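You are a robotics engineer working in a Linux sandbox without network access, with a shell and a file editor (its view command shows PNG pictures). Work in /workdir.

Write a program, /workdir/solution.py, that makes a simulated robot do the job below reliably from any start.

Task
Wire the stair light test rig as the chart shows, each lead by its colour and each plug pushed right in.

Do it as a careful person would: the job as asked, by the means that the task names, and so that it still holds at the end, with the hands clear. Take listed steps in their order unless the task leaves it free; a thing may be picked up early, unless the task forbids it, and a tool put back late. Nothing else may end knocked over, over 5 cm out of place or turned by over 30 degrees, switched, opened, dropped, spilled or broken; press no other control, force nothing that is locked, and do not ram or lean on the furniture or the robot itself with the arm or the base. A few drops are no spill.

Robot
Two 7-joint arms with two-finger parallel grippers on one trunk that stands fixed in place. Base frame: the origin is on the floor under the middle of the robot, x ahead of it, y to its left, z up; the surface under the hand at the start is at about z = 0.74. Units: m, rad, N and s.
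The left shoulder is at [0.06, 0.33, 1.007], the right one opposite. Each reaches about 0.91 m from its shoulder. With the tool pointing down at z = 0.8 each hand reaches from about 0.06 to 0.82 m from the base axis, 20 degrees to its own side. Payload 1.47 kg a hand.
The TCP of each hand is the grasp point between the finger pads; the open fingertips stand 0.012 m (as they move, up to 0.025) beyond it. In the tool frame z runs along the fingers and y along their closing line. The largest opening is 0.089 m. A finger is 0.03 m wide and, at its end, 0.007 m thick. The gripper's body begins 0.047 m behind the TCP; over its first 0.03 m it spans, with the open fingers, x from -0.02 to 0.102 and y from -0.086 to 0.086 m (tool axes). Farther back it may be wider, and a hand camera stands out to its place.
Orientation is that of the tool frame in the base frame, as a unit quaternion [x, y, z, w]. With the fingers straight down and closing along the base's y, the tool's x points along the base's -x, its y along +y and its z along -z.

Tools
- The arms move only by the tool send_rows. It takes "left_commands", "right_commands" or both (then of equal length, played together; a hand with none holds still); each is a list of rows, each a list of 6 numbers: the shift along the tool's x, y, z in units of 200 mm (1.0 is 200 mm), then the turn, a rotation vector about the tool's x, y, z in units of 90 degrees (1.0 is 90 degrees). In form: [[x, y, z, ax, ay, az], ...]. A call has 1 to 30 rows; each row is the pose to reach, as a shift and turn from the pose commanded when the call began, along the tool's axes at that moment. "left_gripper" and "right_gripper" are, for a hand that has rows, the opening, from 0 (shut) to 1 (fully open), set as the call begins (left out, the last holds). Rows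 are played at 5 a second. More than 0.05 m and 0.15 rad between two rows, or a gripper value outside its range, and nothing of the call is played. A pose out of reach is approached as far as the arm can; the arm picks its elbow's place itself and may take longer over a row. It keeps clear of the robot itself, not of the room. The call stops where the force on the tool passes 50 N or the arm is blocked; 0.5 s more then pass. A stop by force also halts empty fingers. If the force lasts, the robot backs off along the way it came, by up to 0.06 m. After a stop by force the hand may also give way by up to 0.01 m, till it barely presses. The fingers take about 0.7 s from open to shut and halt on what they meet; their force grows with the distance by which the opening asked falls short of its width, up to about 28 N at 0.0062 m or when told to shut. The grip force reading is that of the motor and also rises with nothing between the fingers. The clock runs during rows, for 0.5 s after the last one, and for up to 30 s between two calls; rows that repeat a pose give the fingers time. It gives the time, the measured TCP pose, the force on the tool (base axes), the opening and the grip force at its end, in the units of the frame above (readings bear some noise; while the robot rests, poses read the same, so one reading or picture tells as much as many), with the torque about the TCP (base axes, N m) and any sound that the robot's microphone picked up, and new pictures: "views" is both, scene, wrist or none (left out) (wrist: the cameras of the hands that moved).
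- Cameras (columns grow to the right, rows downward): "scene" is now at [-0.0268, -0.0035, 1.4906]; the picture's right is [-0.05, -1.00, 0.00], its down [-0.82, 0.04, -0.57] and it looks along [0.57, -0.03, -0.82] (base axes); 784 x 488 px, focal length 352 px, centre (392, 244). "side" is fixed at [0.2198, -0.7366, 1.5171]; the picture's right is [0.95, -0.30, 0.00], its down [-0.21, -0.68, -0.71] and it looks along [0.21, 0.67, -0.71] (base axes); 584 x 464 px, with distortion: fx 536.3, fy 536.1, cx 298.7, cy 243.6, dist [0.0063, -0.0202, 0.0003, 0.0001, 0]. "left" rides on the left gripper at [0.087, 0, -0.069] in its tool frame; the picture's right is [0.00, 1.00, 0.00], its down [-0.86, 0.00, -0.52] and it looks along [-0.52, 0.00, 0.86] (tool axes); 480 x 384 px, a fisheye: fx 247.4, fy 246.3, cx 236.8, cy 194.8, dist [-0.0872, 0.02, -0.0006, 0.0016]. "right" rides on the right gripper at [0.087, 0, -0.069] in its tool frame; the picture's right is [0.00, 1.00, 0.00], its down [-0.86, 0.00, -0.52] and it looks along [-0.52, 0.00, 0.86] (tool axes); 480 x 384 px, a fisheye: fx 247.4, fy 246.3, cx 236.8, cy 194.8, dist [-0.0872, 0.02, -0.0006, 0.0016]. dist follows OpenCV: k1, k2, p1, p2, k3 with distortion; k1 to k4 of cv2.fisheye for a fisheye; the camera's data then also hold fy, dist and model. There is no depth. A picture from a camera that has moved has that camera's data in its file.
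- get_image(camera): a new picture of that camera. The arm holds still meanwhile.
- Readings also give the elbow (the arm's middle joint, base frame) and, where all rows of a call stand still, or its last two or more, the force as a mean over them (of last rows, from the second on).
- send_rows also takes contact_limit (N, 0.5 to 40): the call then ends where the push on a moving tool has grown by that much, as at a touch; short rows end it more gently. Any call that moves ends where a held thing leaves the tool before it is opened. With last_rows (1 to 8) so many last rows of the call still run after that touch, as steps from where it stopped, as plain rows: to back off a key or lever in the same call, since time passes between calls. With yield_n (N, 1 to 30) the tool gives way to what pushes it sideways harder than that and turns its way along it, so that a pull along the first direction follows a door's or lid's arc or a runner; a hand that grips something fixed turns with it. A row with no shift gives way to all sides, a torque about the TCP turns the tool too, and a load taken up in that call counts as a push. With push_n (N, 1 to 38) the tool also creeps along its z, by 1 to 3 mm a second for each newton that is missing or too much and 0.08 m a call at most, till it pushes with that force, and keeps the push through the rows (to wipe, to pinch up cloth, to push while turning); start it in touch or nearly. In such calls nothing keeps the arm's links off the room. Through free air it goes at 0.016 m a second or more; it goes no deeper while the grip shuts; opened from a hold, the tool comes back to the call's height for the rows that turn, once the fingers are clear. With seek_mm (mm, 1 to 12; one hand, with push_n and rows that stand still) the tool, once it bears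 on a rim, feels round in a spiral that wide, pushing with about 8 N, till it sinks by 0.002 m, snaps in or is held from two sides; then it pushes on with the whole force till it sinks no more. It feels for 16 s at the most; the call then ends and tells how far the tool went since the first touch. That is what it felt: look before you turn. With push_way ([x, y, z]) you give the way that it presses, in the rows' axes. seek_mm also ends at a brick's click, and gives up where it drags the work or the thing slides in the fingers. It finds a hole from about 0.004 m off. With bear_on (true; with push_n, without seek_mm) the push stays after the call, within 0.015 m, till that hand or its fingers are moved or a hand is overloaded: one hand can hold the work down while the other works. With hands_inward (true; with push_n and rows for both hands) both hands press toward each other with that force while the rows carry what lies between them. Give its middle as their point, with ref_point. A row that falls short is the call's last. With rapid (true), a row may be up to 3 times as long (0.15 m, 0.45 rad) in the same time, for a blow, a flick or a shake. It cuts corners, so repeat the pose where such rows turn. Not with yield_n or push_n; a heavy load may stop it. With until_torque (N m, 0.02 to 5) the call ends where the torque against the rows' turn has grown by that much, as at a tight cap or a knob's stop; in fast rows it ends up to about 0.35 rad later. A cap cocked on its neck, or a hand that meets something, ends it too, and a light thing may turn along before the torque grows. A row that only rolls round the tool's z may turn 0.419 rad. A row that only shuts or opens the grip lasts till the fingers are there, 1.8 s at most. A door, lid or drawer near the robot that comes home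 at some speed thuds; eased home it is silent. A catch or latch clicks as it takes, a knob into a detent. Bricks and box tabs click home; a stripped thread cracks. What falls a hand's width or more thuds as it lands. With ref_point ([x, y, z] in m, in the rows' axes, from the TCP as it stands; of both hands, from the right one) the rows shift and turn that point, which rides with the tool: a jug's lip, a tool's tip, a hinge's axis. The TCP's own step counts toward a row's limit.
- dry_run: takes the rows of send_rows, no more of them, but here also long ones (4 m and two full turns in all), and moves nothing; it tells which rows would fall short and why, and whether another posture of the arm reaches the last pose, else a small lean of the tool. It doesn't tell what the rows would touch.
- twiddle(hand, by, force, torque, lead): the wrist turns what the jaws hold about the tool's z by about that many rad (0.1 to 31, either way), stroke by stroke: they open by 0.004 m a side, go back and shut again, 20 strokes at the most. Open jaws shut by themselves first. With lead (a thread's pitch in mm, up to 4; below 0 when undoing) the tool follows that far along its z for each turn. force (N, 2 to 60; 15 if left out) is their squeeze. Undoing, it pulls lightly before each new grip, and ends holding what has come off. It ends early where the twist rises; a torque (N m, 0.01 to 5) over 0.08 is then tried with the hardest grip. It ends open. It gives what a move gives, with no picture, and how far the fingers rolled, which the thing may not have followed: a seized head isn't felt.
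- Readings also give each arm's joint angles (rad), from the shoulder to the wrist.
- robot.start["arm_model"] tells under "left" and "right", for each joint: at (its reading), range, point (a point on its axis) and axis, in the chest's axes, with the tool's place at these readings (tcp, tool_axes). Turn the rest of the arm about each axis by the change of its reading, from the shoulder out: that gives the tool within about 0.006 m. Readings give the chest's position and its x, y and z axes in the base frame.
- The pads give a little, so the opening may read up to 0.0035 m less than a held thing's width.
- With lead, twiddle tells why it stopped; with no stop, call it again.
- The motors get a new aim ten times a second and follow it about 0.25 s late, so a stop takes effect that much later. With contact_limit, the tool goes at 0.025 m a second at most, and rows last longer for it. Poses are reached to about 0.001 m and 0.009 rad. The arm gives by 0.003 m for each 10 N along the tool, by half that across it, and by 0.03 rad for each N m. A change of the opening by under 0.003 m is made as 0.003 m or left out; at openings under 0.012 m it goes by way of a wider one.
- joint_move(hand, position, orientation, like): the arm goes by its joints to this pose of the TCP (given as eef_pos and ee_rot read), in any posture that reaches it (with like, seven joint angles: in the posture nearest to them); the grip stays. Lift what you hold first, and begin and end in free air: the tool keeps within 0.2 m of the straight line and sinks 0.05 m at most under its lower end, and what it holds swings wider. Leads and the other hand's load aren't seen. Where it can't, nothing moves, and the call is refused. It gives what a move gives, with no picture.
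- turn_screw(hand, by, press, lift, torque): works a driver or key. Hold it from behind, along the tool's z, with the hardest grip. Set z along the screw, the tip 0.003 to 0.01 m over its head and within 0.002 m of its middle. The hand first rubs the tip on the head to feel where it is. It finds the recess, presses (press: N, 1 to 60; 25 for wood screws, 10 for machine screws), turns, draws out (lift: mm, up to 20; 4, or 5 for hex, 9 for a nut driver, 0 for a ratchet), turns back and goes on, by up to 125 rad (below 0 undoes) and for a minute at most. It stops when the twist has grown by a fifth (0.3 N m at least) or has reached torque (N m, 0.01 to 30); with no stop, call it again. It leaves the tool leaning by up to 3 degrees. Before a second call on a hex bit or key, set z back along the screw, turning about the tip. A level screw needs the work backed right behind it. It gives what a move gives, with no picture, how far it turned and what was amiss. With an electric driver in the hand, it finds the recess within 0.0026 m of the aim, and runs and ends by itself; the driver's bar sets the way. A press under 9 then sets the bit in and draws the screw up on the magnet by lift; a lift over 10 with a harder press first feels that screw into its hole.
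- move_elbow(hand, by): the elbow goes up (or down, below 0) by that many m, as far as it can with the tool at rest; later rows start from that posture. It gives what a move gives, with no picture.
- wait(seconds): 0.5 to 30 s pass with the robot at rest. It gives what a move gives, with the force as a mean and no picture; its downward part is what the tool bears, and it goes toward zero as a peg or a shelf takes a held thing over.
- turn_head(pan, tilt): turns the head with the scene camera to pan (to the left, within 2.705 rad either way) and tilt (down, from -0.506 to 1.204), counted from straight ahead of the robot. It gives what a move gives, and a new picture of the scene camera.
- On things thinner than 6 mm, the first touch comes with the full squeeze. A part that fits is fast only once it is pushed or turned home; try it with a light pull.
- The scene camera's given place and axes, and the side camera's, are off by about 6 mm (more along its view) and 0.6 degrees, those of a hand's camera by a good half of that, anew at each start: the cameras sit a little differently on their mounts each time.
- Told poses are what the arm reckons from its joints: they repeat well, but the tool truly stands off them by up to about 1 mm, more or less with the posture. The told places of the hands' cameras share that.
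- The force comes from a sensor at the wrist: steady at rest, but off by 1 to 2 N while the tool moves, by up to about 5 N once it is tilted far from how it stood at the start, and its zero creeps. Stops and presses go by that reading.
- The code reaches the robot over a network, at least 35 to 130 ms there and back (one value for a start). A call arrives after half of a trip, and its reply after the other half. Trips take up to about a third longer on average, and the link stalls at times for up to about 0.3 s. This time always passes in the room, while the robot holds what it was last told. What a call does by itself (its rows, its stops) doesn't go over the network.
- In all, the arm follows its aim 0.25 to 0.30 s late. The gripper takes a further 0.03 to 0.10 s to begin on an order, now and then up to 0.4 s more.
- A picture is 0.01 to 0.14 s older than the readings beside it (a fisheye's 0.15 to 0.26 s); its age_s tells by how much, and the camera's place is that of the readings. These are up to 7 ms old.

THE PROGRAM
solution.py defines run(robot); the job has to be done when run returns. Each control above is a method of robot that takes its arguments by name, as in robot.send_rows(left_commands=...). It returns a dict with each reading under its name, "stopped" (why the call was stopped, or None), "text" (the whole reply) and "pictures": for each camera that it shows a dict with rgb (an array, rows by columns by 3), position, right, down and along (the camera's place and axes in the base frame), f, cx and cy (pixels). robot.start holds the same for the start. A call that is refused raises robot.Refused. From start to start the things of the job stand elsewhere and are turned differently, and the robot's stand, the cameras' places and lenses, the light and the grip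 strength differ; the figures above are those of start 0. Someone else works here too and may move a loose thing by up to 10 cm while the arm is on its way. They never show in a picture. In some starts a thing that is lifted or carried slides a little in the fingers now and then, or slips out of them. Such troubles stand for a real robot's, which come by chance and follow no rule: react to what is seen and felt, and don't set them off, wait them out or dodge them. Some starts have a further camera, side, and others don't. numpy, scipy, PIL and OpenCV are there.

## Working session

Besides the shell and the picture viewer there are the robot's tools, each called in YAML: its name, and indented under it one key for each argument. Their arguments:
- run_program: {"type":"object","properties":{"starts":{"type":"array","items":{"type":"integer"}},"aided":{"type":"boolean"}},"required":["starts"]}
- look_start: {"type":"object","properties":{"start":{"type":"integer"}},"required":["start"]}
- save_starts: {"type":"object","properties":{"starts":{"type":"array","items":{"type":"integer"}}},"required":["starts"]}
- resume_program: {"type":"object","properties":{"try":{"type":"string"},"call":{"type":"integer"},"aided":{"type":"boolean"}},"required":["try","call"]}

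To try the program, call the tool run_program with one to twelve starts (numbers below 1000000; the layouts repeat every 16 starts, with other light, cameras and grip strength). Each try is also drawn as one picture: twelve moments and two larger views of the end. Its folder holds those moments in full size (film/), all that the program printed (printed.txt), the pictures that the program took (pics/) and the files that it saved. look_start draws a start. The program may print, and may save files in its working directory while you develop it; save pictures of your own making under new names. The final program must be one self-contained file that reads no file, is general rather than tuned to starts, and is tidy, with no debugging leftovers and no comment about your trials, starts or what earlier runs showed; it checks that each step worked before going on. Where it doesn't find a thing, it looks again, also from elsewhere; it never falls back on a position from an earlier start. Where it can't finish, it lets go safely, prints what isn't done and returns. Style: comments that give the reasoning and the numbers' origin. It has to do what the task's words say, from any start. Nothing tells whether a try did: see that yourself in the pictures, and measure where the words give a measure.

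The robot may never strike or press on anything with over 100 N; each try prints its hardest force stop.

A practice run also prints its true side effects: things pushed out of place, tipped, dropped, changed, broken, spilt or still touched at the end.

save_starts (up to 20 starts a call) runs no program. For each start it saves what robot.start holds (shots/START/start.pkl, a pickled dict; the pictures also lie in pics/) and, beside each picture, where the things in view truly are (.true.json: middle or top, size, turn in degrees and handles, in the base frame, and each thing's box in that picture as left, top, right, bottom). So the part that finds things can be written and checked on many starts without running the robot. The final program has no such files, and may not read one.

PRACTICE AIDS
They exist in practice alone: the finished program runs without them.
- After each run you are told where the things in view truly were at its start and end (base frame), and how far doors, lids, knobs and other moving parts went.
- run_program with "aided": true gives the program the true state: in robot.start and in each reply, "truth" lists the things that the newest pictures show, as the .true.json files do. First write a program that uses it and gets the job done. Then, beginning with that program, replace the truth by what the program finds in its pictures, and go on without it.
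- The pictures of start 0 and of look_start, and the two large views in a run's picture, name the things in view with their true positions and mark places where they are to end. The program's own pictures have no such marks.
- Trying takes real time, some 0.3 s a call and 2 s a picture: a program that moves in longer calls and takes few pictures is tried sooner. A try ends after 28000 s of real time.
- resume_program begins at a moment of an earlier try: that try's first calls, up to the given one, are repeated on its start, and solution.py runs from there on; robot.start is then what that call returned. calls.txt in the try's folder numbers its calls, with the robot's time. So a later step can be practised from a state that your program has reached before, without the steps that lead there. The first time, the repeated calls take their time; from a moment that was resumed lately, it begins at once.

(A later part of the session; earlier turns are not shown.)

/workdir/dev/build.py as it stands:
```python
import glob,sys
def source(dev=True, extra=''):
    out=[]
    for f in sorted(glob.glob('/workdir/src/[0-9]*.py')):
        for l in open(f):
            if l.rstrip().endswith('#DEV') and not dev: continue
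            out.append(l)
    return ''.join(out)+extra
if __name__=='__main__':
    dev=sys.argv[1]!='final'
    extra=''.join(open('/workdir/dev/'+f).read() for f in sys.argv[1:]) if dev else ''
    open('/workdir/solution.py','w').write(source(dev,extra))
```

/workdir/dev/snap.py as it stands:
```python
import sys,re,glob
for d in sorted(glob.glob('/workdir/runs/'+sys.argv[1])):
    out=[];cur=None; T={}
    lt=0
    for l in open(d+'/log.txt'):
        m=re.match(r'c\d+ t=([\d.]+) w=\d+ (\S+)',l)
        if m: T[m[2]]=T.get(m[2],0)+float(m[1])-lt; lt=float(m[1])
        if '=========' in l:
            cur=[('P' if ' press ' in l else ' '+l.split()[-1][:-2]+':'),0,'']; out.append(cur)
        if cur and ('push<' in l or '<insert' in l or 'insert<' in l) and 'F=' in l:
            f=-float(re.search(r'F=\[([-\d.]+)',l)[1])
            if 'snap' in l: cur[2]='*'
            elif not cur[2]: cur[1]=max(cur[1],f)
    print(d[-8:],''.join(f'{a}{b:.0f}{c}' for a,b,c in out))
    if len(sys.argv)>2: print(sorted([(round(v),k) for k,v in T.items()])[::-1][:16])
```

```bash
sed -n 900,1410p /workdir/solution.py
```

```text
    ink = sample(cv2.dilate(view.ink(colour), np.ones((3, 3))), view.project(points))
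    cost = np.where(view.frames(points), 1 / (0.03 + ink), 3)  # out of the picture it may run anywhere
    a, b = KDTree(points).query_pairs(0.007, output_type="ndarray").T
    steps = coo_matrix(((cost[a] + cost[b]) * distance(points[a], points[b]), (a, b)), 2 * cost.shape)
    first, last = (distance(points, end).argmin() for end in ends)
    _, before = dijkstra(steps, directed=False, indices=last, return_predecessors=True)
    path = [first]
    while path[-1] != last:
        path.append(before[path[-1]])
    return points[path]


def encloses(loop, point):
    """Whether a point lies between a wired lead and the rig."""
    outline = np.vstack([loop[0] * LEFT, loop, loop[-1] * LEFT])[:, :2]
    return cv2.pointPolygonTest(outline.astype(np.float32), point[:2].tolist(), False) > 0


def way_in(plug, aim, obstacles, loops):
    """The shift from a plug to a place near `aim` where the fingers can come down, and go up with it.

    Between there and the plug they slide low over the mat and push any cable aside.
    `loops` holds wired leads, each with whether the place should be inside it.
    """
    level = turn("z", heading(plug))
    obstacles = np.reshape(obstacles, (-1, 3))

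    def merit(place):
        # Fingers and plug together cover from 23 mm behind its middle to the pin's tip.
        gaps = abs((obstacles - place) @ level - 0.005 * AHEAD)[:, :2] - (0.028, BODY_RADIUS)
        room = gaps.max(1).min(initial=0.008)  # that much is plenty
        links = sum(encloses(loop, place) != inside for loop, inside in loops)
        # A millimetre of room is worth ten of sliding; not to link two leads, sixty.
        return 10 * room - distance(place, aim) - 0.06 * links

    offsets = np.arange(-16, 17) * 0.004
    places = [aim + (x, y, 0) for x in offsets for y in offsets]
    tool = (plug @ GRIP).moved(-plug.at)
    return max((place for place in places if place[0] < -0.04 and clear_of_rig(tool.moved(place))),
               key=merit, default=aim) - plug.at


def landing(view, colour, tool, shift):
    """The shift along a plug at which the open fingers go down to the mat, to slide on to `tool`.

    A low cable is then pushed aside and not pinned under a fingertip, where it may stick.
    The fingers come by the way in, `shift`, and don't overshoot.
    """
    soles = tool.outward(np.array([(x, side * (PICK_OPENING / 2 + y), z) for x in np.arange(-0.02, 0.021, 0.002)
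                                   for side in (1, -1) for y in (0, 0.004, 0.008) for z in (0.008, 0.015, 0.022)]))
    along = unit(-tool.axes[:, 0] * (1, 1, 0))
    # Over this range the fingers still straddle the plug's body.
    choices = [along * length for length in np.arange(-0.016, 0.033, 0.004)
               if length * (along @ shift) >= 0 and clear_of_rig(tool.moved(along * length))]
    # A cable across one sole covers a twentieth of all, which outweighs the longest slide.
    return max(choices, default=np.zeros(3), key=lambda choice: (
        sample(view.clear_part(colour), view.project(soles + choice)).mean() - np.linalg.norm(choice)))


# -------------------------------------------------------------------- the job

# Enough for several mishaps, and few enough that a hopeless job comes to an end.
ROUNDS, SETBACKS_PER_LEAD, PRESSES_PER_PLUG = 20, 5, 4


class Job:
    def __init__(self, robot):
        self.body = Body(robot)
        self.hands = [Hand(self.body, "left", 1), Hand(self.body, "right", -1)]
        self.head_error = None  # turns the head camera's frame of the rig into the calibrated one
        self.labels = {}
        self.chart = None       # the colour for each socket
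        self.loose = {}         # colour: poses of its loose plugs, in the base frame
        self.laid_out = {}      # the same before any was touched
        self.filled = set()     # sockets that hold a plug
        self.snapped = set()    # sockets whose plug went right in and was not seen to stand out since
        self.awkward = set()    # colours whose plug could not be taken as it lay
        self.setbacks = collections.Counter()  # by colour
        self.presses = collections.Counter()   # by socket

    def other(self, hand):
        return self.hands[hand is self.hands[0]]

    def nearest_hand(self, point):
        return min(self.hands, key=lambda hand: hand.stretch(point))

    # ---- finding things

    def spot_rig(self):
        """The rig's frame as the head camera sees it."""
        for hand in self.hands:
            hand.park(FULL_OPENING)
        last = self.body.rig if self.filled else None
        rig = find_rig(View(self.body.call("get_image", camera="scene")["pictures"]["scene"]), last)
        for pan, tilt in ((0.45, 0.8), (-0.45, 0.8), (0, 0.85)):
            rig = rig or find_rig(View(self.body.call("turn_head", pan=pan, tilt=tilt)["pictures"]["scene"]), last)
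        if not rig:
            raise Trouble("the rig is nowhere to be seen")
        return rig

    def measure_up(self, back):
        """Calibrate the hands' cameras on the empty rig, from `back` farther off than usual."""
        self.body.rig = self.spot_rig()
        views = [[], []]
        for hand, own in zip(self.hands, views):
            # Two very different views tell a shifted camera from a tilted one.
            for x, y, z, yaw, lean in ((-0.10, 0.17, 0.11, 0.5, 0.15), (-0.12, 0.20, 0.20, 0, 0.05)):
                pose = Pose(np.array([x - back, hand.side * y, z]), attitude(hand.side * yaw, lean))
                hand.move(pose, pose)
                own.append(View(hand.picture()))
        rig, mounts = calibrate(views, self.body.rig) or (None, None)
        if not rig:
            raise Trouble("the hands' cameras don't show the sockets where the head camera does")
        self.head_error, self.body.rig = rig @ self.body.rig.inverse(), rig
        for hand, mount in zip(self.hands, mounts):
            hand.mount = mount
        views = [hand.placed(view.picture) for hand, own in zip(self.hands, views) for view in own]
        self.labels = learn_labels(views)
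        self.take_stock(views)
        self.laid_out = {colour: list(plugs) for colour, plugs in self.loose.items()}

    def study_chart(self):
        """Look over the rig at the chart, which is too small in the head camera's picture."""
        for y, yaw, z in ((0, 0, 0.36), (0.12, 0.25, 0.33), (-0.12, -0.25, 0.33), (0, 0, 0.42)):
            pose = Pose(np.array([0.04, y, z]), attitude(yaw, lean=0.7))
            hand = self.nearest_hand(pose.at)
            self.other(hand).park()
            hand.go(pose, pose)
            self.chart = read_chart(hand.look())
            if self.chart:
                return
        raise Trouble("the chart can't be read")

    def look(self, hand, slack=0.012):
        """A picture, and the rig's shift in it (or None), by which its frame is brought up to date."""
        view = hand.look()
        shift = rig_shift(view, self.labels, slack)
        if shift:
            self.body.rig = self.body.rig @ shift.moved(-shift.at[2] * UP)
            view = hand.placed(view.picture)
        return view, shift

    def take_stock(self, views):
        """Note where the loose plugs lie; tell whether all were found."""
        for colour in COLOURS:
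            taken = [seated(i).at for i in self.filled if self.chart[i] == colour]
            plugs = []
            for _, plug in sorted((fit for view in views for fit in view.loose_plugs(colour, taken)), key=lambda fit: -fit[0]):
                if all(distance(plug.at, other.at) > 0.02 for other in plugs):
                    plugs.append(plug)
            self.loose[colour] = [self.body.rig @ plug for plug in plugs[:2 - len(taken)]]
        return sum(map(len, self.loose.values())) + len(self.filled) == len(SOCKETS)

    def overview(self, x, spread, slack=0.012):
        """Steep views along the rig, each with the rig's shift in it."""
        for hand in sorted(self.hands, key=lambda hand: hand.pose.at[2]):
            self.other(hand).park()
            for y in spread:
                pose = Pose(np.array([x, hand.side * y, 0.16]), attitude(lean=0.08))
                hand.go(pose, pose, opening=FULL_OPENING)
                yield self.look(hand, slack)

    def survey(self):
        """See anew where the rig stands, which plugs are in it and where the others lie."""
        rig = self.head_error @ self.spot_rig()
        if distance(rig.outward(SOCKETS), self.body.rig.outward(SOCKETS)).max() > 0.012:
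            self.body.rig = rig
        views, shifts = zip(*self.overview(-0.05, (0.08, 0.24), slack=0.017))
        if not any(shifts):
            raise Trouble("the hands' cameras don't show the rig where the head camera does")
        for socket, place in enumerate(SOCKETS):
            self.check_socket(socket, *sorted(views, key=lambda view: distance(view.pose.at, place))[:2])
        if not self.take_stock(views):
            self.take_stock([*views, *(view for view, _ in self.overview(-0.13, (0.02, 0.18, 0.34)))])

    def check_socket(self, socket, *views):
        """How far the plug stands out of its socket, or None if no view shows it; corrects the books."""
        self.filled.discard(socket)
        for view in views:
            match, plug = fit_plug([view], self.chart[socket], seated(socket), IN_A_SOCKET, REAR_RIM)
            gap = seated(socket).at[0] - plug.at[0] + 0.0015  # its shaded back looks that much shorter
            # A plug matches by about 0.8, the shadow under an empty socket by 0.4 at most.
            if match > 0.55 and distance(plug.at, seated(socket).at) < PIN_LENGTH:
                self.filled.add(socket)
                if gap > 0.0025:  # before its snap, a plug stands out by 4 to 5 mm
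                    self.snapped.discard(socket)
                return gap
        return None

    def sight_plug(self, hand, colour, expected):
        """Find a plug anew, if it can be from two sides; gives the last view that shows it, and its pose."""
        plug, sightings = expected, []
        # From the side, from right behind and, while a cable or a finger hides it, from elsewhere.
        for count, (aside, rise) in enumerate(((0.06, 0), (0, 0), (-0.06, 0), (0.12, 0.04), (0, 0.08))):
            over = plug_pose([*plug.at, np.clip(heading(plug), -0.6, 0.6), 0])
            tool = over @ GRIP.moved(hand.side * aside * LEFT)
            tool.at = np.array([min(tool.at[0], -0.07), tool.at[1], TRAVEL_HEIGHT + rise])
            hand.go(tool, tool, opening=0.0)
            view, _ = self.look(hand)
            found = view.loose_plugs(colour, [seated(i).at for i in self.filled])
            # Its twin lies 44 mm off, which outweighs any difference in how well the two match.
            sightings += [(match - 10 * distance(seen.at, expected.at), seen, view.picture) for match, seen in found]
            if sightings:
                plug = max(sightings, key=lambda sighting: sighting[0])[1]
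                if count:
                    break
        else:
            raise Trouble(f"the {colour} plug is not where it was")
        # A plug that its cable holds off the mat seems to lie up to 25 mm apart in two views.
        plugs, views = zip(*((seen, hand.placed(picture)) for _, seen, picture in sightings
                             if distance(seen.at, plug.at) < 0.028))
        if len(views) > 1:
            match, seen = triangulate(views, colour, plugs[-1])
            # Most plugs lie flat on the mat, and then the single view is the more exact.
            if match > 0.5 and (seen.at[2] > 0.02 or abs(plug_row(seen)[4]) > 0.45):
                return views[-1], seen
        return views[-1], plugs[-1]

    # ---- handling a plug

    def cables_near(self, colour, plug, view):
        """Points on the raised cables, and the loops through which this plug must not come up."""
        ends = collections.defaultdict(list)
        obstacles, loops = [], []
        for socket in self.filled:
            ends[self.chart[socket]].append(seated(socket).outward(CONE_END * AHEAD))
            obstacles += [SOCKETS[socket] - (x, y, 0) for x in (0, 0.02, 0.04) for y in (-BODY_RADIUS, BODY_RADIUS)]
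        for name, points in ends.items():
            if len(points) == 2:
                loops.append(trace_cable(view, name, *points))
                obstacles += list(loops[-1])
            elif name == colour:  # near the loose plug, its own cable is down on the mat
                cable = trace_cable(view, name, *points, view.at_height(view.project(plug.at), LOOP_HEIGHT))
                obstacles += list(cable[:-22])
        # One view doesn't tell a cable's height: it may sag to where the hovering fingertips are.
        obstacles += [view.at_height(view.project(point), 0.02) for loop in loops for point in loop[5:-5]]
        # Both plugs of a lead have to come up on the same side of a loop, or the two leads
        # are linked. One that lies far from its first place has been up already.
        firsts = self.body.rig.inward(np.reshape([first.at for first in self.laid_out[colour]], (-1, 3)))
        if (distance(firsts, plug.at) > 0.1).all():
            return obstacles, []
        return obstacles, [(loop, encloses(loop, firsts.mean(0))) for loop in loops]

    def choose_grip(self, hand, plug, hold, shift=0):
        """The best grip for which this hand has room and reach, and the tool's pose for it; or None."""
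        return next(((grip, tool) for grip, tool in grips(plug, hold)
                     if clear_of_rig(tool) and clear_of_plugs(tool, self.filled)
                     and hand.reaches(tool.moved(shift + 0.06 * UP), tool.moved(shift), tool)), None)

    def fetch(self, plug, socket, drawing_out=False):
        """Take a plug and bring it clear of the cables; gives the hand and its grip, or None if neither can."""
        colour = self.chart[socket]
        hold, goals = (TAIL_GRIP, []) if drawing_out else (GRIP, [SOCKETS[socket]])

        def strain(hand):  # rolling about the plug adds 6 cm to a hand's reach at the socket
            return max([hand.stretch(plug.at)] + [hand.stretch(goal) - 0.06 for goal in goals])

        for hand in sorted(self.hands, key=strain):
            if strain(hand) > REACH + 0.02:
                continue
            self.other(hand).park()
            if hand.tipped_over:
                hand.park()
            view, plug = self.sight_plug(hand, colour, plug)
            obstacles, loops = self.cables_near(colour, plug, view)
            aim = plug.at
            if drawing_out:  # toward the hand that is best placed for the socket, and into its reach
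                way = (self.nearest_hand(SOCKETS[socket]).shoulder - plug.at) * (1, 1, 0)
                aim, loops = aim + unit(way) * np.clip(np.linalg.norm(way) - REACH + 0.025, 0.05, 0.1), []
            shift = way_in(plug, aim, obstacles, loops)
            choice = self.choose_grip(hand, plug, hold, shift)
            if choice and (drawing_out or hand.pose_at_socket(socket, choice[0])):
                break
        else:
            return None
        grip, tool = choice
        entry = tool.moved(shift + HOVER)
        short = landing(view, colour, tool, shift)
        hand.move(entry.moved(0.045 * UP))
        hand.move(entry, tool.moved(short + HOVER), step=0.005, contact_limit=TOUCH)
        hand.set_opening(PICK_OPENING)
        # A cable that is pushed aside may take the plug's own along, and so swing the plug.
        for _ in range(4):
            match, seen = hand.look().plug_near(colour, plug)
            x, y, _, yaw, _ = abs(plug_row(plug.inverse() @ seen))
            if match < 0.45 or (x < 0.005 and y < 0.004 and yaw < 0.12):  # this view's scatter
                break
            choice = self.choose_grip(hand, seen, hold)
            if not choice:
                raise Trouble(f"the {colour} plug swung out of the {hand.name} hand's reach")
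            plug, (grip, tool), short = seen, choice, 0
            hand.move(tool.moved(HOVER), tool.moved(HOVER), contact_limit=TOUCH)
        hand.lower(tool.moved(short), tool)
        hand.set_opening(0.0)
        if not (hand.holds_plug() if hold is GRIP else hand.reading("width") > 0.001):
            raise Trouble(f"the fingers shut to {1000 * hand.reading('width'):.0f} mm, not on the {colour} plug alone")
        hand.move(tool.moved(HOVER), entry, contact_limit=TOUCH)
        return hand, grip

    def draw_out(self, plug, socket):
        """Draw a plug by its tail to where there is more room and reach; gives its new pose."""
        hand, grip = self.fetch(plug, socket, drawing_out=True) or (None, None)
        if not hand:
            raise Trouble(f"neither hand can get at the {self.chart[socket]} plug")
        plug = (hand.pose @ grip.inverse()).at_height(BODY_RADIUS)
        hand.go(plug @ grip, contact_limit=TOUCH)
        self.let_go(hand)
        return plug

    def insert(self, hand, socket, grip):
        """Carry the held plug over the wired leads, put its pin into the socket and push."""
        colour = self.chart[socket]
        home = hand.pose_at_socket(socket, grip)
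        if not home:
            raise Trouble(f"the {hand.name} hand can't bring the {colour} plug to its socket as it holds it")
        front = home.moved(-(PIN_LENGTH + 0.012) * AHEAD)
        hand.move(hand.pose.at_height(CARRY_HEIGHT), home.moved([-0.045, 0, 0.035]), front.moved(0.025 * UP), front,
                  contact_limit=TOUCH)
        # Looking from here, the arm's own error in this posture drops out.
        _, shift = self.look(hand)
        if not shift:  # a rolled gripper may hide the face
            aside = Pose(front.at + (-0.04, hand.side * 0.06, 0.035), attitude())
            hand.go(front.moved(0.03 * UP), aside, contact_limit=TOUCH)
            _, shift = self.look(hand)
            if not shift:
                raise Trouble("the rig is not where it was")
            hand.move(front.moved(0.03 * UP), front, contact_limit=TOUCH)
        if not hand.holds_plug():
            raise Trouble(f"the {colour} plug slipped out of the fingers")
        home = home.moved(0.7 * shift.at[2] * UP)  # a picture tells the height less well than the side
        snaps = self.body.snaps
        hand.go(home.moved(-(PIN_LENGTH + 0.004) * AHEAD), step=0.003, contact_limit=TOUCH)
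        hand.go(home, step=0.0015, contact_limit=TOUCH)
        # A pin that meets the rim stops 16 mm short; in the hole it runs freely to 5 mm short.
        touch, halfway = hand.pose.at[0], home.at[0] - 0.011
        if touch < halfway:
            hand.press(AHEAD, 8, seek_mm=7)
            # A plug that has slid forward in the fingers is in its hole sooner.
            if self.body.snaps == snaps and hand.pose.at[0] < min(halfway, touch + 0.0035):
                raise Trouble(f"the {colour} plug did not find its hole")
        self.filled.add(socket)
        self.snapped.discard(socket)
        # Not held, the rig stays put up to 13 N in its middle and 8 N at its ends.
        if self.body.snaps > snaps or self.push(hand, home, 13 - 17 * abs(SOCKET_Y[socket])):
            self.snapped.add(socket)
        self.let_go(hand)

    def push(self, hand, home, limit):
        """Push in small steps, with up to `limit` newtons, and ease off; tell whether the plug snapped."""
        snaps = self.body.snaps
        for _ in range(20):
            if self.body.snaps > snaps or -hand.force[0] > limit or hand.pose.at[0] > home.at[0] + 0.004:
                break
            # A pin jams under a sideways load, so the hand yields to that by the arm's
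            # give, 0.3 mm a newton. It also makes up for its sag under each step's load.
            step = (0.002, 0, 0.0005) + 0.0003 * hand.force * (0, 1, 1)
            hand.go(Pose(hand.pose.at + step, home.axes))
        # Else the sprung arm would jump forward as the fingers open.
        hand.go(hand.pose.moved(hand.force[0] * np.array([0.00035, 0, 0.00012])))
        return self.body.snaps > snaps

    def steady(self, helper, socket):
        """Bear down on a bare place of the rig's top; tell whether the rig is held."""
        # As near the socket as leaves room for both grippers.
        spots = [y for y in BARE_Y[::-helper.side] if helper.side * (y - SOCKET_Y[socket]) > 0.19]
        for y, lean in itertools.product(spots, (0.35, 0.55, 0.7)):  # more lean, more reach
            axes = attitude(-helper.side * 0.35, lean)
            # The fingertips' lowest edge goes on the middle of the top.
            tool = Pose(np.array([0.028, y, RIG_HEIGHT]) - axes @ (0.015, 0, 0.025), axes)
            if helper.reaches(tool.moved(0.08 * UP), tool.moved(0.01 * AHEAD)):
                helper.move(tool.moved(0.08 * UP), tool.moved(0.012 * UP), opening=0.0)
                if not helper.go(tool.moved(-0.008 * UP), step=0.002, contact_limit=4)["stopped"]:
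                    return False
                # Slanting toward the robot, it also takes a part of the plug's push directly.
                helper.press(unit(np.array([-0.4, 0.15 * helper.side, -1])), 32, bear_on=True)
                return helper.force[2] > 15
        return False

    def press_home(self, socket):
        """Grip a half-seated plug anew and push it right in, while the other hand holds the rig."""
        colour = self.chart[socket]
        hand, helper = self.hands[::1 if SOCKET_Y[socket] > 0 else -1]
        # On the flats the fingers slip at 33 N; every other time they go behind the plug's shoulder.
        hold, slack = ((GRIP, 0), (TAIL_GRIP, 0.004))[self.presses[socket] % 2]
        self.presses[socket] += 1
        home = (seated(socket) @ hold).moved(-0.005 * UP)  # with no mat in the way, they can go deeper
        over = (seated(socket) @ GRIP).moved([-0.015, 0, 0.08])
        helper.park()
        hand.move(over, over, opening=0.026)  # as wide as passes between two neighbours
        view, shift = self.look(hand)
        if not shift:
            raise Trouble("the rig is not where it was")
        gap = self.check_socket(socket, view)
        if gap is None:
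            raise Trouble(f"the {colour} plug is no longer in its socket")
        tool = home.moved(-np.clip(gap, 0.003, 0.011) * AHEAD)
        hand.move(tool.moved(0.035 * UP))
        hand.lower(tool)
        hand.set_opening(0.0)
        held = hand.reading("width") > 0.001 and self.steady(helper, socket)
        snapped = held and self.push(hand, home.moved(slack * AHEAD), 36)  # push fits take up to 35 N
        helper.park()
        self.let_go(hand)
        gap = self.check_socket(socket, self.look(hand)[0])
        # One that bears the full push and then shows no gap was right in already.
        if gap is None or not (snapped or held and gap < 0.001):
            raise Trouble(f"the {colour} plug did not snap home")
        self.snapped.add(socket)

    def let_go(self, hand):
        """Open the fingers a little and draw them up, feeling for any cable that has caught one."""
        hand.set_opening(np.clip(hand.reading("width") + 0.008, 0.024, FULL_OPENING))
        out = hand.pose.moved(-0.02 * hand.pose.axes[:, 2])
        among_cables = out.at[0] < -0.06
        high = out.at_height(0.2 if among_cables else TRAVEL_HEIGHT + 0.02)  # 0.2 m draws any loop taut
        # Twisting to and fro works it off, with pulls that stay too light to move the rig.
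        for pull, twist in itertools.product((3.5, TOUCH), (0, 0.5, -0.5, 0.9, -0.9)):
            twisted = Pose(out.at, turn("z", twist * among_cables) @ out.axes)
            if not hand.go(twisted, high, contact_limit=pull)["stopped"]:
                return
            hand.go(out, contact_limit=2 * TOUCH)
        raise Snagged(f"the {hand.name} hand is caught in a cable")

    def wire(self, plug, socket):
        """Take a loose plug and put it into its socket, or else back on the mat."""
        colour = self.chart[socket]
        self.loose[colour].sort(key=lambda other: distance(other.at, self.body.rig.outward(plug.at)))
        held = None
        if colour not in self.awkward:
            self.awkward.add(colour)  # so it stays if this goes wrong
            held = self.fetch(plug, socket)
        self.awkward.discard(colour)
        held = held or self.fetch(self.draw_out(plug, socket), socket)
        if not held:
            raise Trouble(f"neither hand reaches both the {colour} plug and its socket")
        hand, grip = held
        del self.loose[colour][0]
        source = (hand.pose @ grip.inverse()).at_height(BODY_RADIUS) @ grip
        try:
            self.insert(hand, socket, grip)
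        except Trouble:
            if hand.reading("width") > 0.001 and socket not in self.filled:
                back = hand.pose.moved(min(-0.06 - hand.pose.at[0], 0) * AHEAD)
                # If a cable pulls at the hand, its going slack is a change of force as well.
                hand.go(back, back.at_height(CARRY_HEIGHT), source.at_height(CARRY_HEIGHT), source,
                        contact_limit=TOUCH + min(np.linalg.norm(hand.force), TOUCH))
            raise
        if self.check_socket(socket, self.look(hand)[0]) is None:
            raise Trouble(f"the {colour} plug did not stay in its socket")

    # ---- the whole

    def next_task(self):
        """A loose plug (or None, if it is in already) and its socket; None if nothing is worth trying."""
        for socket in self.filled - self.snapped:
            if self.presses[socket] < PRESSES_PER_PLUG:
                return None, socket
        loose = {colour: [self.body.rig.inverse() @ plug for plug in plugs]
                 for colour, plugs in self.loose.items() if self.setbacks[colour] < SETBACKS_PER_LEAD}
        return next_step(self.chart, loose, self.filled)

    def wire_all(self):
        for plug, socket in iter(self.next_task, None):
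            if plug is None:
                self.press_home(socket)
                continue
            try:
                self.wire(plug, socket)
            except Trouble:
                self.setbacks[self.chart[socket]] += 1
                raise

    def work(self):
        """After any trouble and at the end, look everything over and go on from what is seen."""
        for attempt in range(ROUNDS):
            try:
                if not self.labels:
                    self.measure_up(0.015 * (attempt % 3))
                if not self.chart:
                    self.study_chart()
                else:
                    self.survey()
                    if not self.next_task():
                        break
                self.wire_all()
            except Trouble as trouble:
                print(f"Looking again: {trouble}.")
                for hand in self.hands:
                    if hand.pose.at[2] < 0.15:  # higher up, it is neither on the rig nor at a lead
                        self.let_go(hand)
        for hand in self.hands:
            hand.park()

    def report(self):
        if not self.chart:
            print("Not done: nothing is wired, since the rig or its chart was not made out.")
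            return
        for socket, colour in enumerate(self.chart):
            if socket not in self.filled & self.snapped:
                fault = "is not right in" if socket in self.filled else "is missing from"
                print(f"Not done: a {colour} plug {fault} socket {socket + 1} from the left.")
        print(f"{len(self.filled & self.snapped)} of {len(SOCKETS)} plugs are right in.")


def run(robot):
    job = Job(robot)
    try:
        job.work()
    except (Trouble, Snagged) as trouble:
        print(f"Stopping: {trouble}.")
    job.report()
```

```bash
cd /workdir/dev; python3 build.py log.py; grep -c DEV ../solution.py
```

```text
23
```

run_program:
  starts: [144,135,140,132]

```text
start 144: the program ran to its end; ended at 1134 s after 712 calls; force stops 0; side effects: none; picture: runs/017_start144/film.png
truly, at the start (base frame, m): red lead middle [0.376, 0.028, 0.751]; red plug middle [0.494, 0.05, 0.755], turned 90.0 degrees; red plug middle [0.494, 0.006, 0.755], turned 90.0 degrees; yellow lead middle [0.376, 0.244, 0.751]; yellow plug middle [0.494, 0.266, 0.755], turned 90.0 degrees; yellow plug middle [0.494, 0.222, 0.755], turned 90.0 degrees; white lead middle [0.375, -0.296, 0.751]; white plug middle [0.494, -0.274, 0.755], turned 90.0 degrees; white plug middle [0.494, -0.318, 0.755], turned 90.0 degrees; blue lead middle [0.375, -0.08, 0.751]; blue plug middle [0.494, -0.058, 0.755], turned 90.0 degrees; blue plug middle [0.494, -0.102, 0.755], turned 90.0 degrees; green lead middle [0.375, -0.404, 0.751]; green plug middle [0.494, -0.382, 0.755], turned 90.0 degrees; green plug middle [0.494, -0.426, 0.755], turned 90.0 degrees; orange lead middle [0.376, 0.136, 0.751]
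truly, at the end (base frame, m): red lead middle [0.456, 0.13, 0.767]; red plug middle [0.556, 0.21, 0.79], turned 91.0 degrees; red plug middle [0.556, 0.08, 0.79], turned 90.0 degrees; yellow lead middle [0.468, 0.075, 0.773]; yellow plug middle [0.556, -0.026, 0.79], turned 90.0 degrees; yellow plug middle [0.557, 0.174, 0.79], turned 90.0 degrees; white lead middle [0.49, 0.07, 0.781]; white plug middle [0.556, -0.062, 0.79], turned 89.0 degrees; white plug middle [0.556, 0.138, 0.79], turned 90.0 degrees; blue lead middle [0.46, -0.079, 0.772]; blue plug middle [0.557, 0.044, 0.79], turned 90.0 degrees; blue plug middle [0.557, -0.204, 0.79], turned 90.0 degrees; green lead middle [0.464, -0.198, 0.775]; green plug middle [0.556, -0.298, 0.79], turned 90.0 degrees; green plug middle [0.556, -0.098, 0.79], turned 90.0 degrees; orange lead middle [0.467, -0.232, 0.773]
14 of 14 plugs are right in.

start 135: the program ran to its end; ended at 1164 s after 743 calls; force stops 0; side effects: none; picture: runs/017_start135/film.png
truly, at the start (base frame, m): red lead middle [0.381, 0.03, 0.751]; red plug middle [0.5, 0.052, 0.755], turned 90.0 degrees; red plug middle [0.5, 0.008, 0.755], turned 90.0 degrees; yellow lead middle [0.381, 0.246, 0.751]; yellow plug middle [0.499, 0.268, 0.755], turned 90.0 degrees; yellow plug middle [0.499, 0.224, 0.755], turned 90.0 degrees; white lead middle [0.382, -0.294, 0.751]; white plug middle [0.501, -0.272, 0.755], turned 90.0 degrees; white plug middle [0.501, -0.316, 0.755], turned 90.0 degrees; blue lead middle [0.382, -0.078, 0.751]; blue plug middle [0.5, -0.056, 0.755], turned 90.0 degrees; blue plug middle [0.5, -0.1, 0.755], turned 90.0 degrees; green lead middle [0.383, -0.402, 0.751]; green plug middle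 [0.501, -0.38, 0.755], turned 90.0 degrees; green plug middle [0.502, -0.424, 0.755], turned 90.0 degrees; orange lead middle [0.381, 0.138, 0.751]
truly, at the end (base frame, m): red lead middle [0.46, 0.133, 0.767]; red plug middle [0.561, 0.212, 0.79], turned 91.0 degrees; red plug middle [0.561, 0.083, 0.79], turned 90.0 degrees; yellow lead middle [0.472, 0.077, 0.774]; yellow plug middle [0.561, -0.023, 0.79], turned 90.0 degrees; yellow plug middle [0.561, 0.176, 0.79], turned 91.0 degrees; white lead middle [0.493, 0.072, 0.78]; white plug middle [0.562, -0.059, 0.79], turned 89.0 degrees; white plug middle [0.561, 0.141, 0.79], turned 90.0 degrees; blue lead middle [0.466, -0.077, 0.772]; blue plug middle [0.562, 0.046, 0.79], turned 91.0 degrees; blue plug middle [0.563, -0.201, 0.79], turned 90.0 degrees; green lead middle [0.471, -0.196, 0.775]; green plug middle [0.563, -0.295, 0.79], turned 90.0 degrees; green plug middle [0.562, -0.096, 0.79], turned 90.0 degrees; orange lead middle [0.474, -0.231, 0.772]
14 of 14 plugs are right in.

start 140: the program ran to its end; ended at 1328 s after 843 calls; force stops 1, the hardest at 50 N; side effects: none; picture: runs/017_start140/film.png
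truly, at the start (base frame, m): red lead middle [0.388, 0.033, 0.751]; red plug middle [0.507, 0.053, 0.755], turned 89.0 degrees; red plug middle [0.506, 0.009, 0.755], turned 89.0 degrees; yellow lead middle [0.393, 0.249, 0.751]; yellow plug middle [0.511, 0.269, 0.755], turned 89.0 degrees; yellow plug middle [0.51, 0.225, 0.755], turned 89.0 degrees; white lead middle [0.382, -0.291, 0.751]; white plug middle [0.501, -0.271, 0.755], turned 89.0 degrees; white plug middle [0.5, -0.315, 0.755], turned 89.0 degrees; blue lead middle [0.386, -0.075, 0.751]; blue plug middle [0.505, -0.055, 0.755], turned 89.0 degrees; blue plug middle [0.504, -0.099, 0.755], turned 89.0 degrees; green lead middle [0.38, -0.399, 0.751]; green plug middle [0.499, -0.379, 0.755], turned 89.0 degrees; green plug middle [0.498, -0.423, 0.755], turned 89.0 degrees; orange lead middle [0.391, 0.141, 0.751]
truly, at the end (base frame, m): red lead middle [0.473, 0.137, 0.767]; red plug middle [0.581, 0.212, 0.79], turned 89.0 degrees; red plug middle [0.577, 0.082, 0.79], turned 88.0 degrees; yellow lead middle [0.486, 0.082, 0.775]; yellow plug middle [0.573, -0.024, 0.79], turned 88.0 degrees; yellow plug middle [0.58, 0.176, 0.79], turned 88.0 degrees; white lead middle [0.505, 0.077, 0.78]; white plug middle [0.571, -0.059, 0.79], turned 87.0 degrees; white plug middle [0.578, 0.14, 0.79], turned 88.0 degrees; blue lead middle [0.474, -0.074, 0.772]; blue plug middle [0.574, 0.046, 0.79], turned 88.0 degrees; blue plug middle [0.566, -0.201, 0.79], turned 88.0 degrees; green lead middle [0.475, -0.192, 0.775]; green plug middle [0.563, -0.295, 0.79], turned 88.0 degrees; green plug middle [0.57, -0.096, 0.79], turned 88.0 degrees; orange lead middle [0.476, -0.227, 0.773]
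Looking again: the yellow plug did not snap home.
Looking again: the yellow plug did not snap home.
Looking again: the yellow plug did not snap home.
Not done: a yellow plug is not right in socket 2 from the left.
13 of 14 plugs are right in.

start 132: the program ran to its end; ended at 992 s after 631 calls; force stops 0; side effects: none; picture: runs/017_start132/film.png
truly, at the start (base frame, m): red lead middle [0.476, 0.028, 0.751]; red plug middle [0.594, 0.05, 0.755], turned 90.0 degrees; red plug middle [0.594, 0.006, 0.755], turned 90.0 degrees; yellow lead middle [0.476, 0.244, 0.751]; yellow plug middle [0.594, 0.266, 0.755], turned 90.0 degrees; yellow plug middle [0.594, 0.222, 0.755], turned 90.0 degrees; white lead middle [0.475, -0.296, 0.751]; white plug middle [0.594, -0.274, 0.755], turned 90.0 degrees; white plug middle [0.594, -0.318, 0.755], turned 90.0 degrees; blue lead middle [0.475, -0.08, 0.751]; blue plug middle [0.594, -0.058, 0.755], turned 90.0 degrees; blue plug middle [0.594, -0.102, 0.755], turned 90.0 degrees; green lead middle [0.475, -0.404, 0.751]; green plug middle [0.594, -0.382, 0.755], turned 90.0 degrees; green plug middle [0.594, -0.426, 0.755], turned 90.0 degrees; orange lead middle [0.476, 0.136, 0.751]
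truly, at the end (base frame, m): red lead middle [0.55, 0.132, 0.768]; red plug middle [0.655, 0.21, 0.79], turned 91.0 degrees; red plug middle [0.654, 0.08, 0.79], turned 90.0 degrees; yellow lead middle [0.564, 0.076, 0.775]; yellow plug middle [0.654, -0.026, 0.79], turned 90.0 degrees; yellow plug middle [0.654, 0.174, 0.79], turned 90.0 degrees; white lead middle [0.585, 0.072, 0.782]; white plug middle [0.655, -0.062, 0.79], turned 89.0 degrees; white plug middle [0.654, 0.138, 0.79], turned 90.0 degrees; blue lead middle [0.558, -0.078, 0.772]; blue plug middle [0.654, 0.044, 0.79], turned 90.0 degrees; blue plug middle [0.655, -0.204, 0.79], turned 90.0 degrees; green lead middle [0.562, -0.198, 0.775]; green plug middle [0.654, -0.298, 0.79], turned 90.0 degrees; green plug middle [0.654, -0.098, 0.79], turned 91.0 degrees; orange lead middle [0.566, -0.232, 0.773]
14 of 14 plugs are right in.
```

```bash
cd /workdir; grep -n "TROUBLE\|=========" runs/017_start140/log.txt; cat dev/L; cat dev/log.py
```

```text
28:  # ========= white [ -75.  -194.3    7. ] 18.0
73:  # ========= white press 18.0
103:  # ========= white [ -76.6 -239.4    7. ] 218.0
148:  # ========= white press 218.0
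176:  # ========= black [ -75.8 -131.     7. ] -290.0
216:  # ========= black press -290.0
241:  # ========= black [-75.  -85.4   7. ] -160.0
282:  # ========= black press -160.0
307:  # ========= orange [-74.6 194.6   7. ] -54.0
350:  # ========= orange [-74.9 237.5   7. ] -254.0
392:  # ========= orange press -254.0
421:  # ========= red [-74.1 130.4   7. ] 290.0
462:  # ========= red press 290.0
487:  # ========= red [-78.7  86.2   7. ] 160.0
531:  # ========= red press 160.0
558:  # ========= yellow [-78.5 300.3   7. ] 254.0
598:  # ========= yellow press 254.0
622:  # ========= yellow [-78.4 345.1   7. ] 54.0
664:  # ========= yellow press 54.0
692:  # ========= blue [-77.  -22.1   7. ] -124.0
738:  # ========= blue press -124.0
765:  # ========= blue [-75.4  24.4   7. ] 124.0
806:  # ========= blue press 124.0
834:  # ========= green [ -79.4 -303.7    7. ] -218.0
877:  # ========= green press -218.0
905:  # ========= green [ -78.1 -346.4    7. ] -18.0
947:  # ========= green press -18.0
1012:  # ========= yellow press 254.0
1047:  # TROUBLE the yellow plug did not snap home
1090:  # ========= yellow press 254.0
1121:  # TROUBLE the yellow plug did not snap home
1164:  # ========= yellow press 254.0
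1198:  # TROUBLE the yellow plug did not snap home
#!/bin/bash
# compact log view: L run from to
sed -n "$2,$3p" /workdir/runs/$1/log.txt | grep -v "get_image" | grep -v "every row is in reach" | grep -v "# stock" | sed -E 's/ w=[0-9]+ / /; s/ T=\[[^]]*\]//; s/array|np.float64//g; s/; the commanded pose is now the measured one//; s/ \(the readings are from after the stop\)//; s/ \(1 is at the shoulder\)//; s/ +/ /g; s/, / /g; s/ g=[0-9.]+//; s/.contact_limit.: /cl/' | cut -c1-${4:-260}


import pickle as _pk, time as _time, re as _re, sys as _sys
_T0 = _time.time(); _N = [0, 0, 0.0]
np.set_printoptions(precision=4, suppress=True, linewidth=250)
def note(*a):
    with open("log.txt", "a") as f: print("  #", *a, file=f)
def mm(v): return (np.asarray(v) * 1000).round(1)
def _caller():
    f = _sys._getframe(2); names = []
    while f and len(names) < 6:
        if f.f_code.co_name not in ("call", "send", "move", "picture", "look", "<module>", "run", "go"): names.append(f.f_code.co_name)
        f = f.f_back
    return "<".join(names[:2])
def log_call(body, control, args, reply):
    _N[0] += 1
    if "time" in reply: _N[2] = reply["time"]
    s = f"c{_N[0]} t={_N[2]:.1f} w={_time.time()-_T0:.0f} {_caller()} {control if control!='send_rows' else ''}"
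    for h in ("left", "right"):
        if h + "_commands" in args or args.get("hand") == h:
            P = body.rig.inverse() @ Pose(np.array(reply[h + "_eef_pos"]), Rotation.from_quat(reply[h + "_ee_rot"]).as_matrix())
            s += f" {h[0].upper()} n={len(args.get(h+'_commands',[]))} at={mm(P.at)} r={Rotation.from_matrix(P.axes@attitude().T).as_rotvec().round(3)} F={reply[h+'_force']} T={reply[h+'_wrist_torque']} w={reply[h+'_width']*1000:.1f} g={reply[h+'_grip_force']} q={np.round(reply[h+'_joint angles'],1)}"
    extra = [l for l in reply["text"].split("\n") if not _re.match(r"(stops so far|\w+ joints allow|time|left_|right_|chest|head |picture|left:|right:|scene:|side:)", l) and l.strip()]
    with open("log.txt", "a") as f: print(_re.sub(r"\[ +", "[", _re.sub(r" +", " ", s)), {k: v for k, v in args.items() if "commands" not in k and "gripper" not in k and k not in ("camera", "push_way")} or "", reply.get("stopped") or "", " | ".join(extra)[:400] if control != "get_image" else "", file=f)
def keep(hand, view):
    _N[1] += 1
    _pk.dump(dict(view.picture, pose=view.pose.numbers(), tool=view.tool.numbers(), rig=hand.body.rig.numbers(), width=float(hand.reading("width")), truth=hand.body.state.get("truth")), open(f"k{_N[0]:03d}_{hand.name[0]}_{_caller().split('<')[0]}.pkl", "wb"))
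def true_plugs(body, colour):
    return [mm(body.rig.inward(np.array(t["centre"]))) for t in body.state.get("truth") or [] if t["name"] == colour + " plug"]
def stash(job):
    _pk.dump(dict(labels=job.labels, mounts=[h.mount.numbers() for h in job.hands], rig=job.body.rig.numbers()), open("stash.pkl", "wb"))
```

```bash
cd /workdir; python3 dev/snap.py '017_*' | cut -c1-220 | head -70
```

```text
start132  18:10* 218:9P15* -290:11P18* -160:13P12* -54:13P19* -254:10P20* 290:8P13* 160:8* 254:11P20* 54:16P14* 124:7* -124:8* -218:12P20* -18:9*
start135  18:14P17* 218:10P20* -290:9P11* -160:13P16* -54:13P12* -254:13P18* 290:8P14* 160:11P16* 254:10P9* 54:16P15* 124:11P12* -124:11P18* -218:10P20* -18:13P20*
start140  18:15P21* 218:10P11* -290:9P11* -160:12P13* -54:10* -254:9P22* 290:10P11* 160:11P14* 254:10P9* 54:14P20* -124:13P15* 124:11P12* -218:10P20* -18:13P14*P35P34P36
start144  18:14P16* 218:10P10* -290:9P13* -160:10P14* -54:12P20* -254:11P20* 290:8P17* 160:11P21* 254:10P19* 54:8* 124:11P16* -124:8* -218:9P12* -18:13P19*
```

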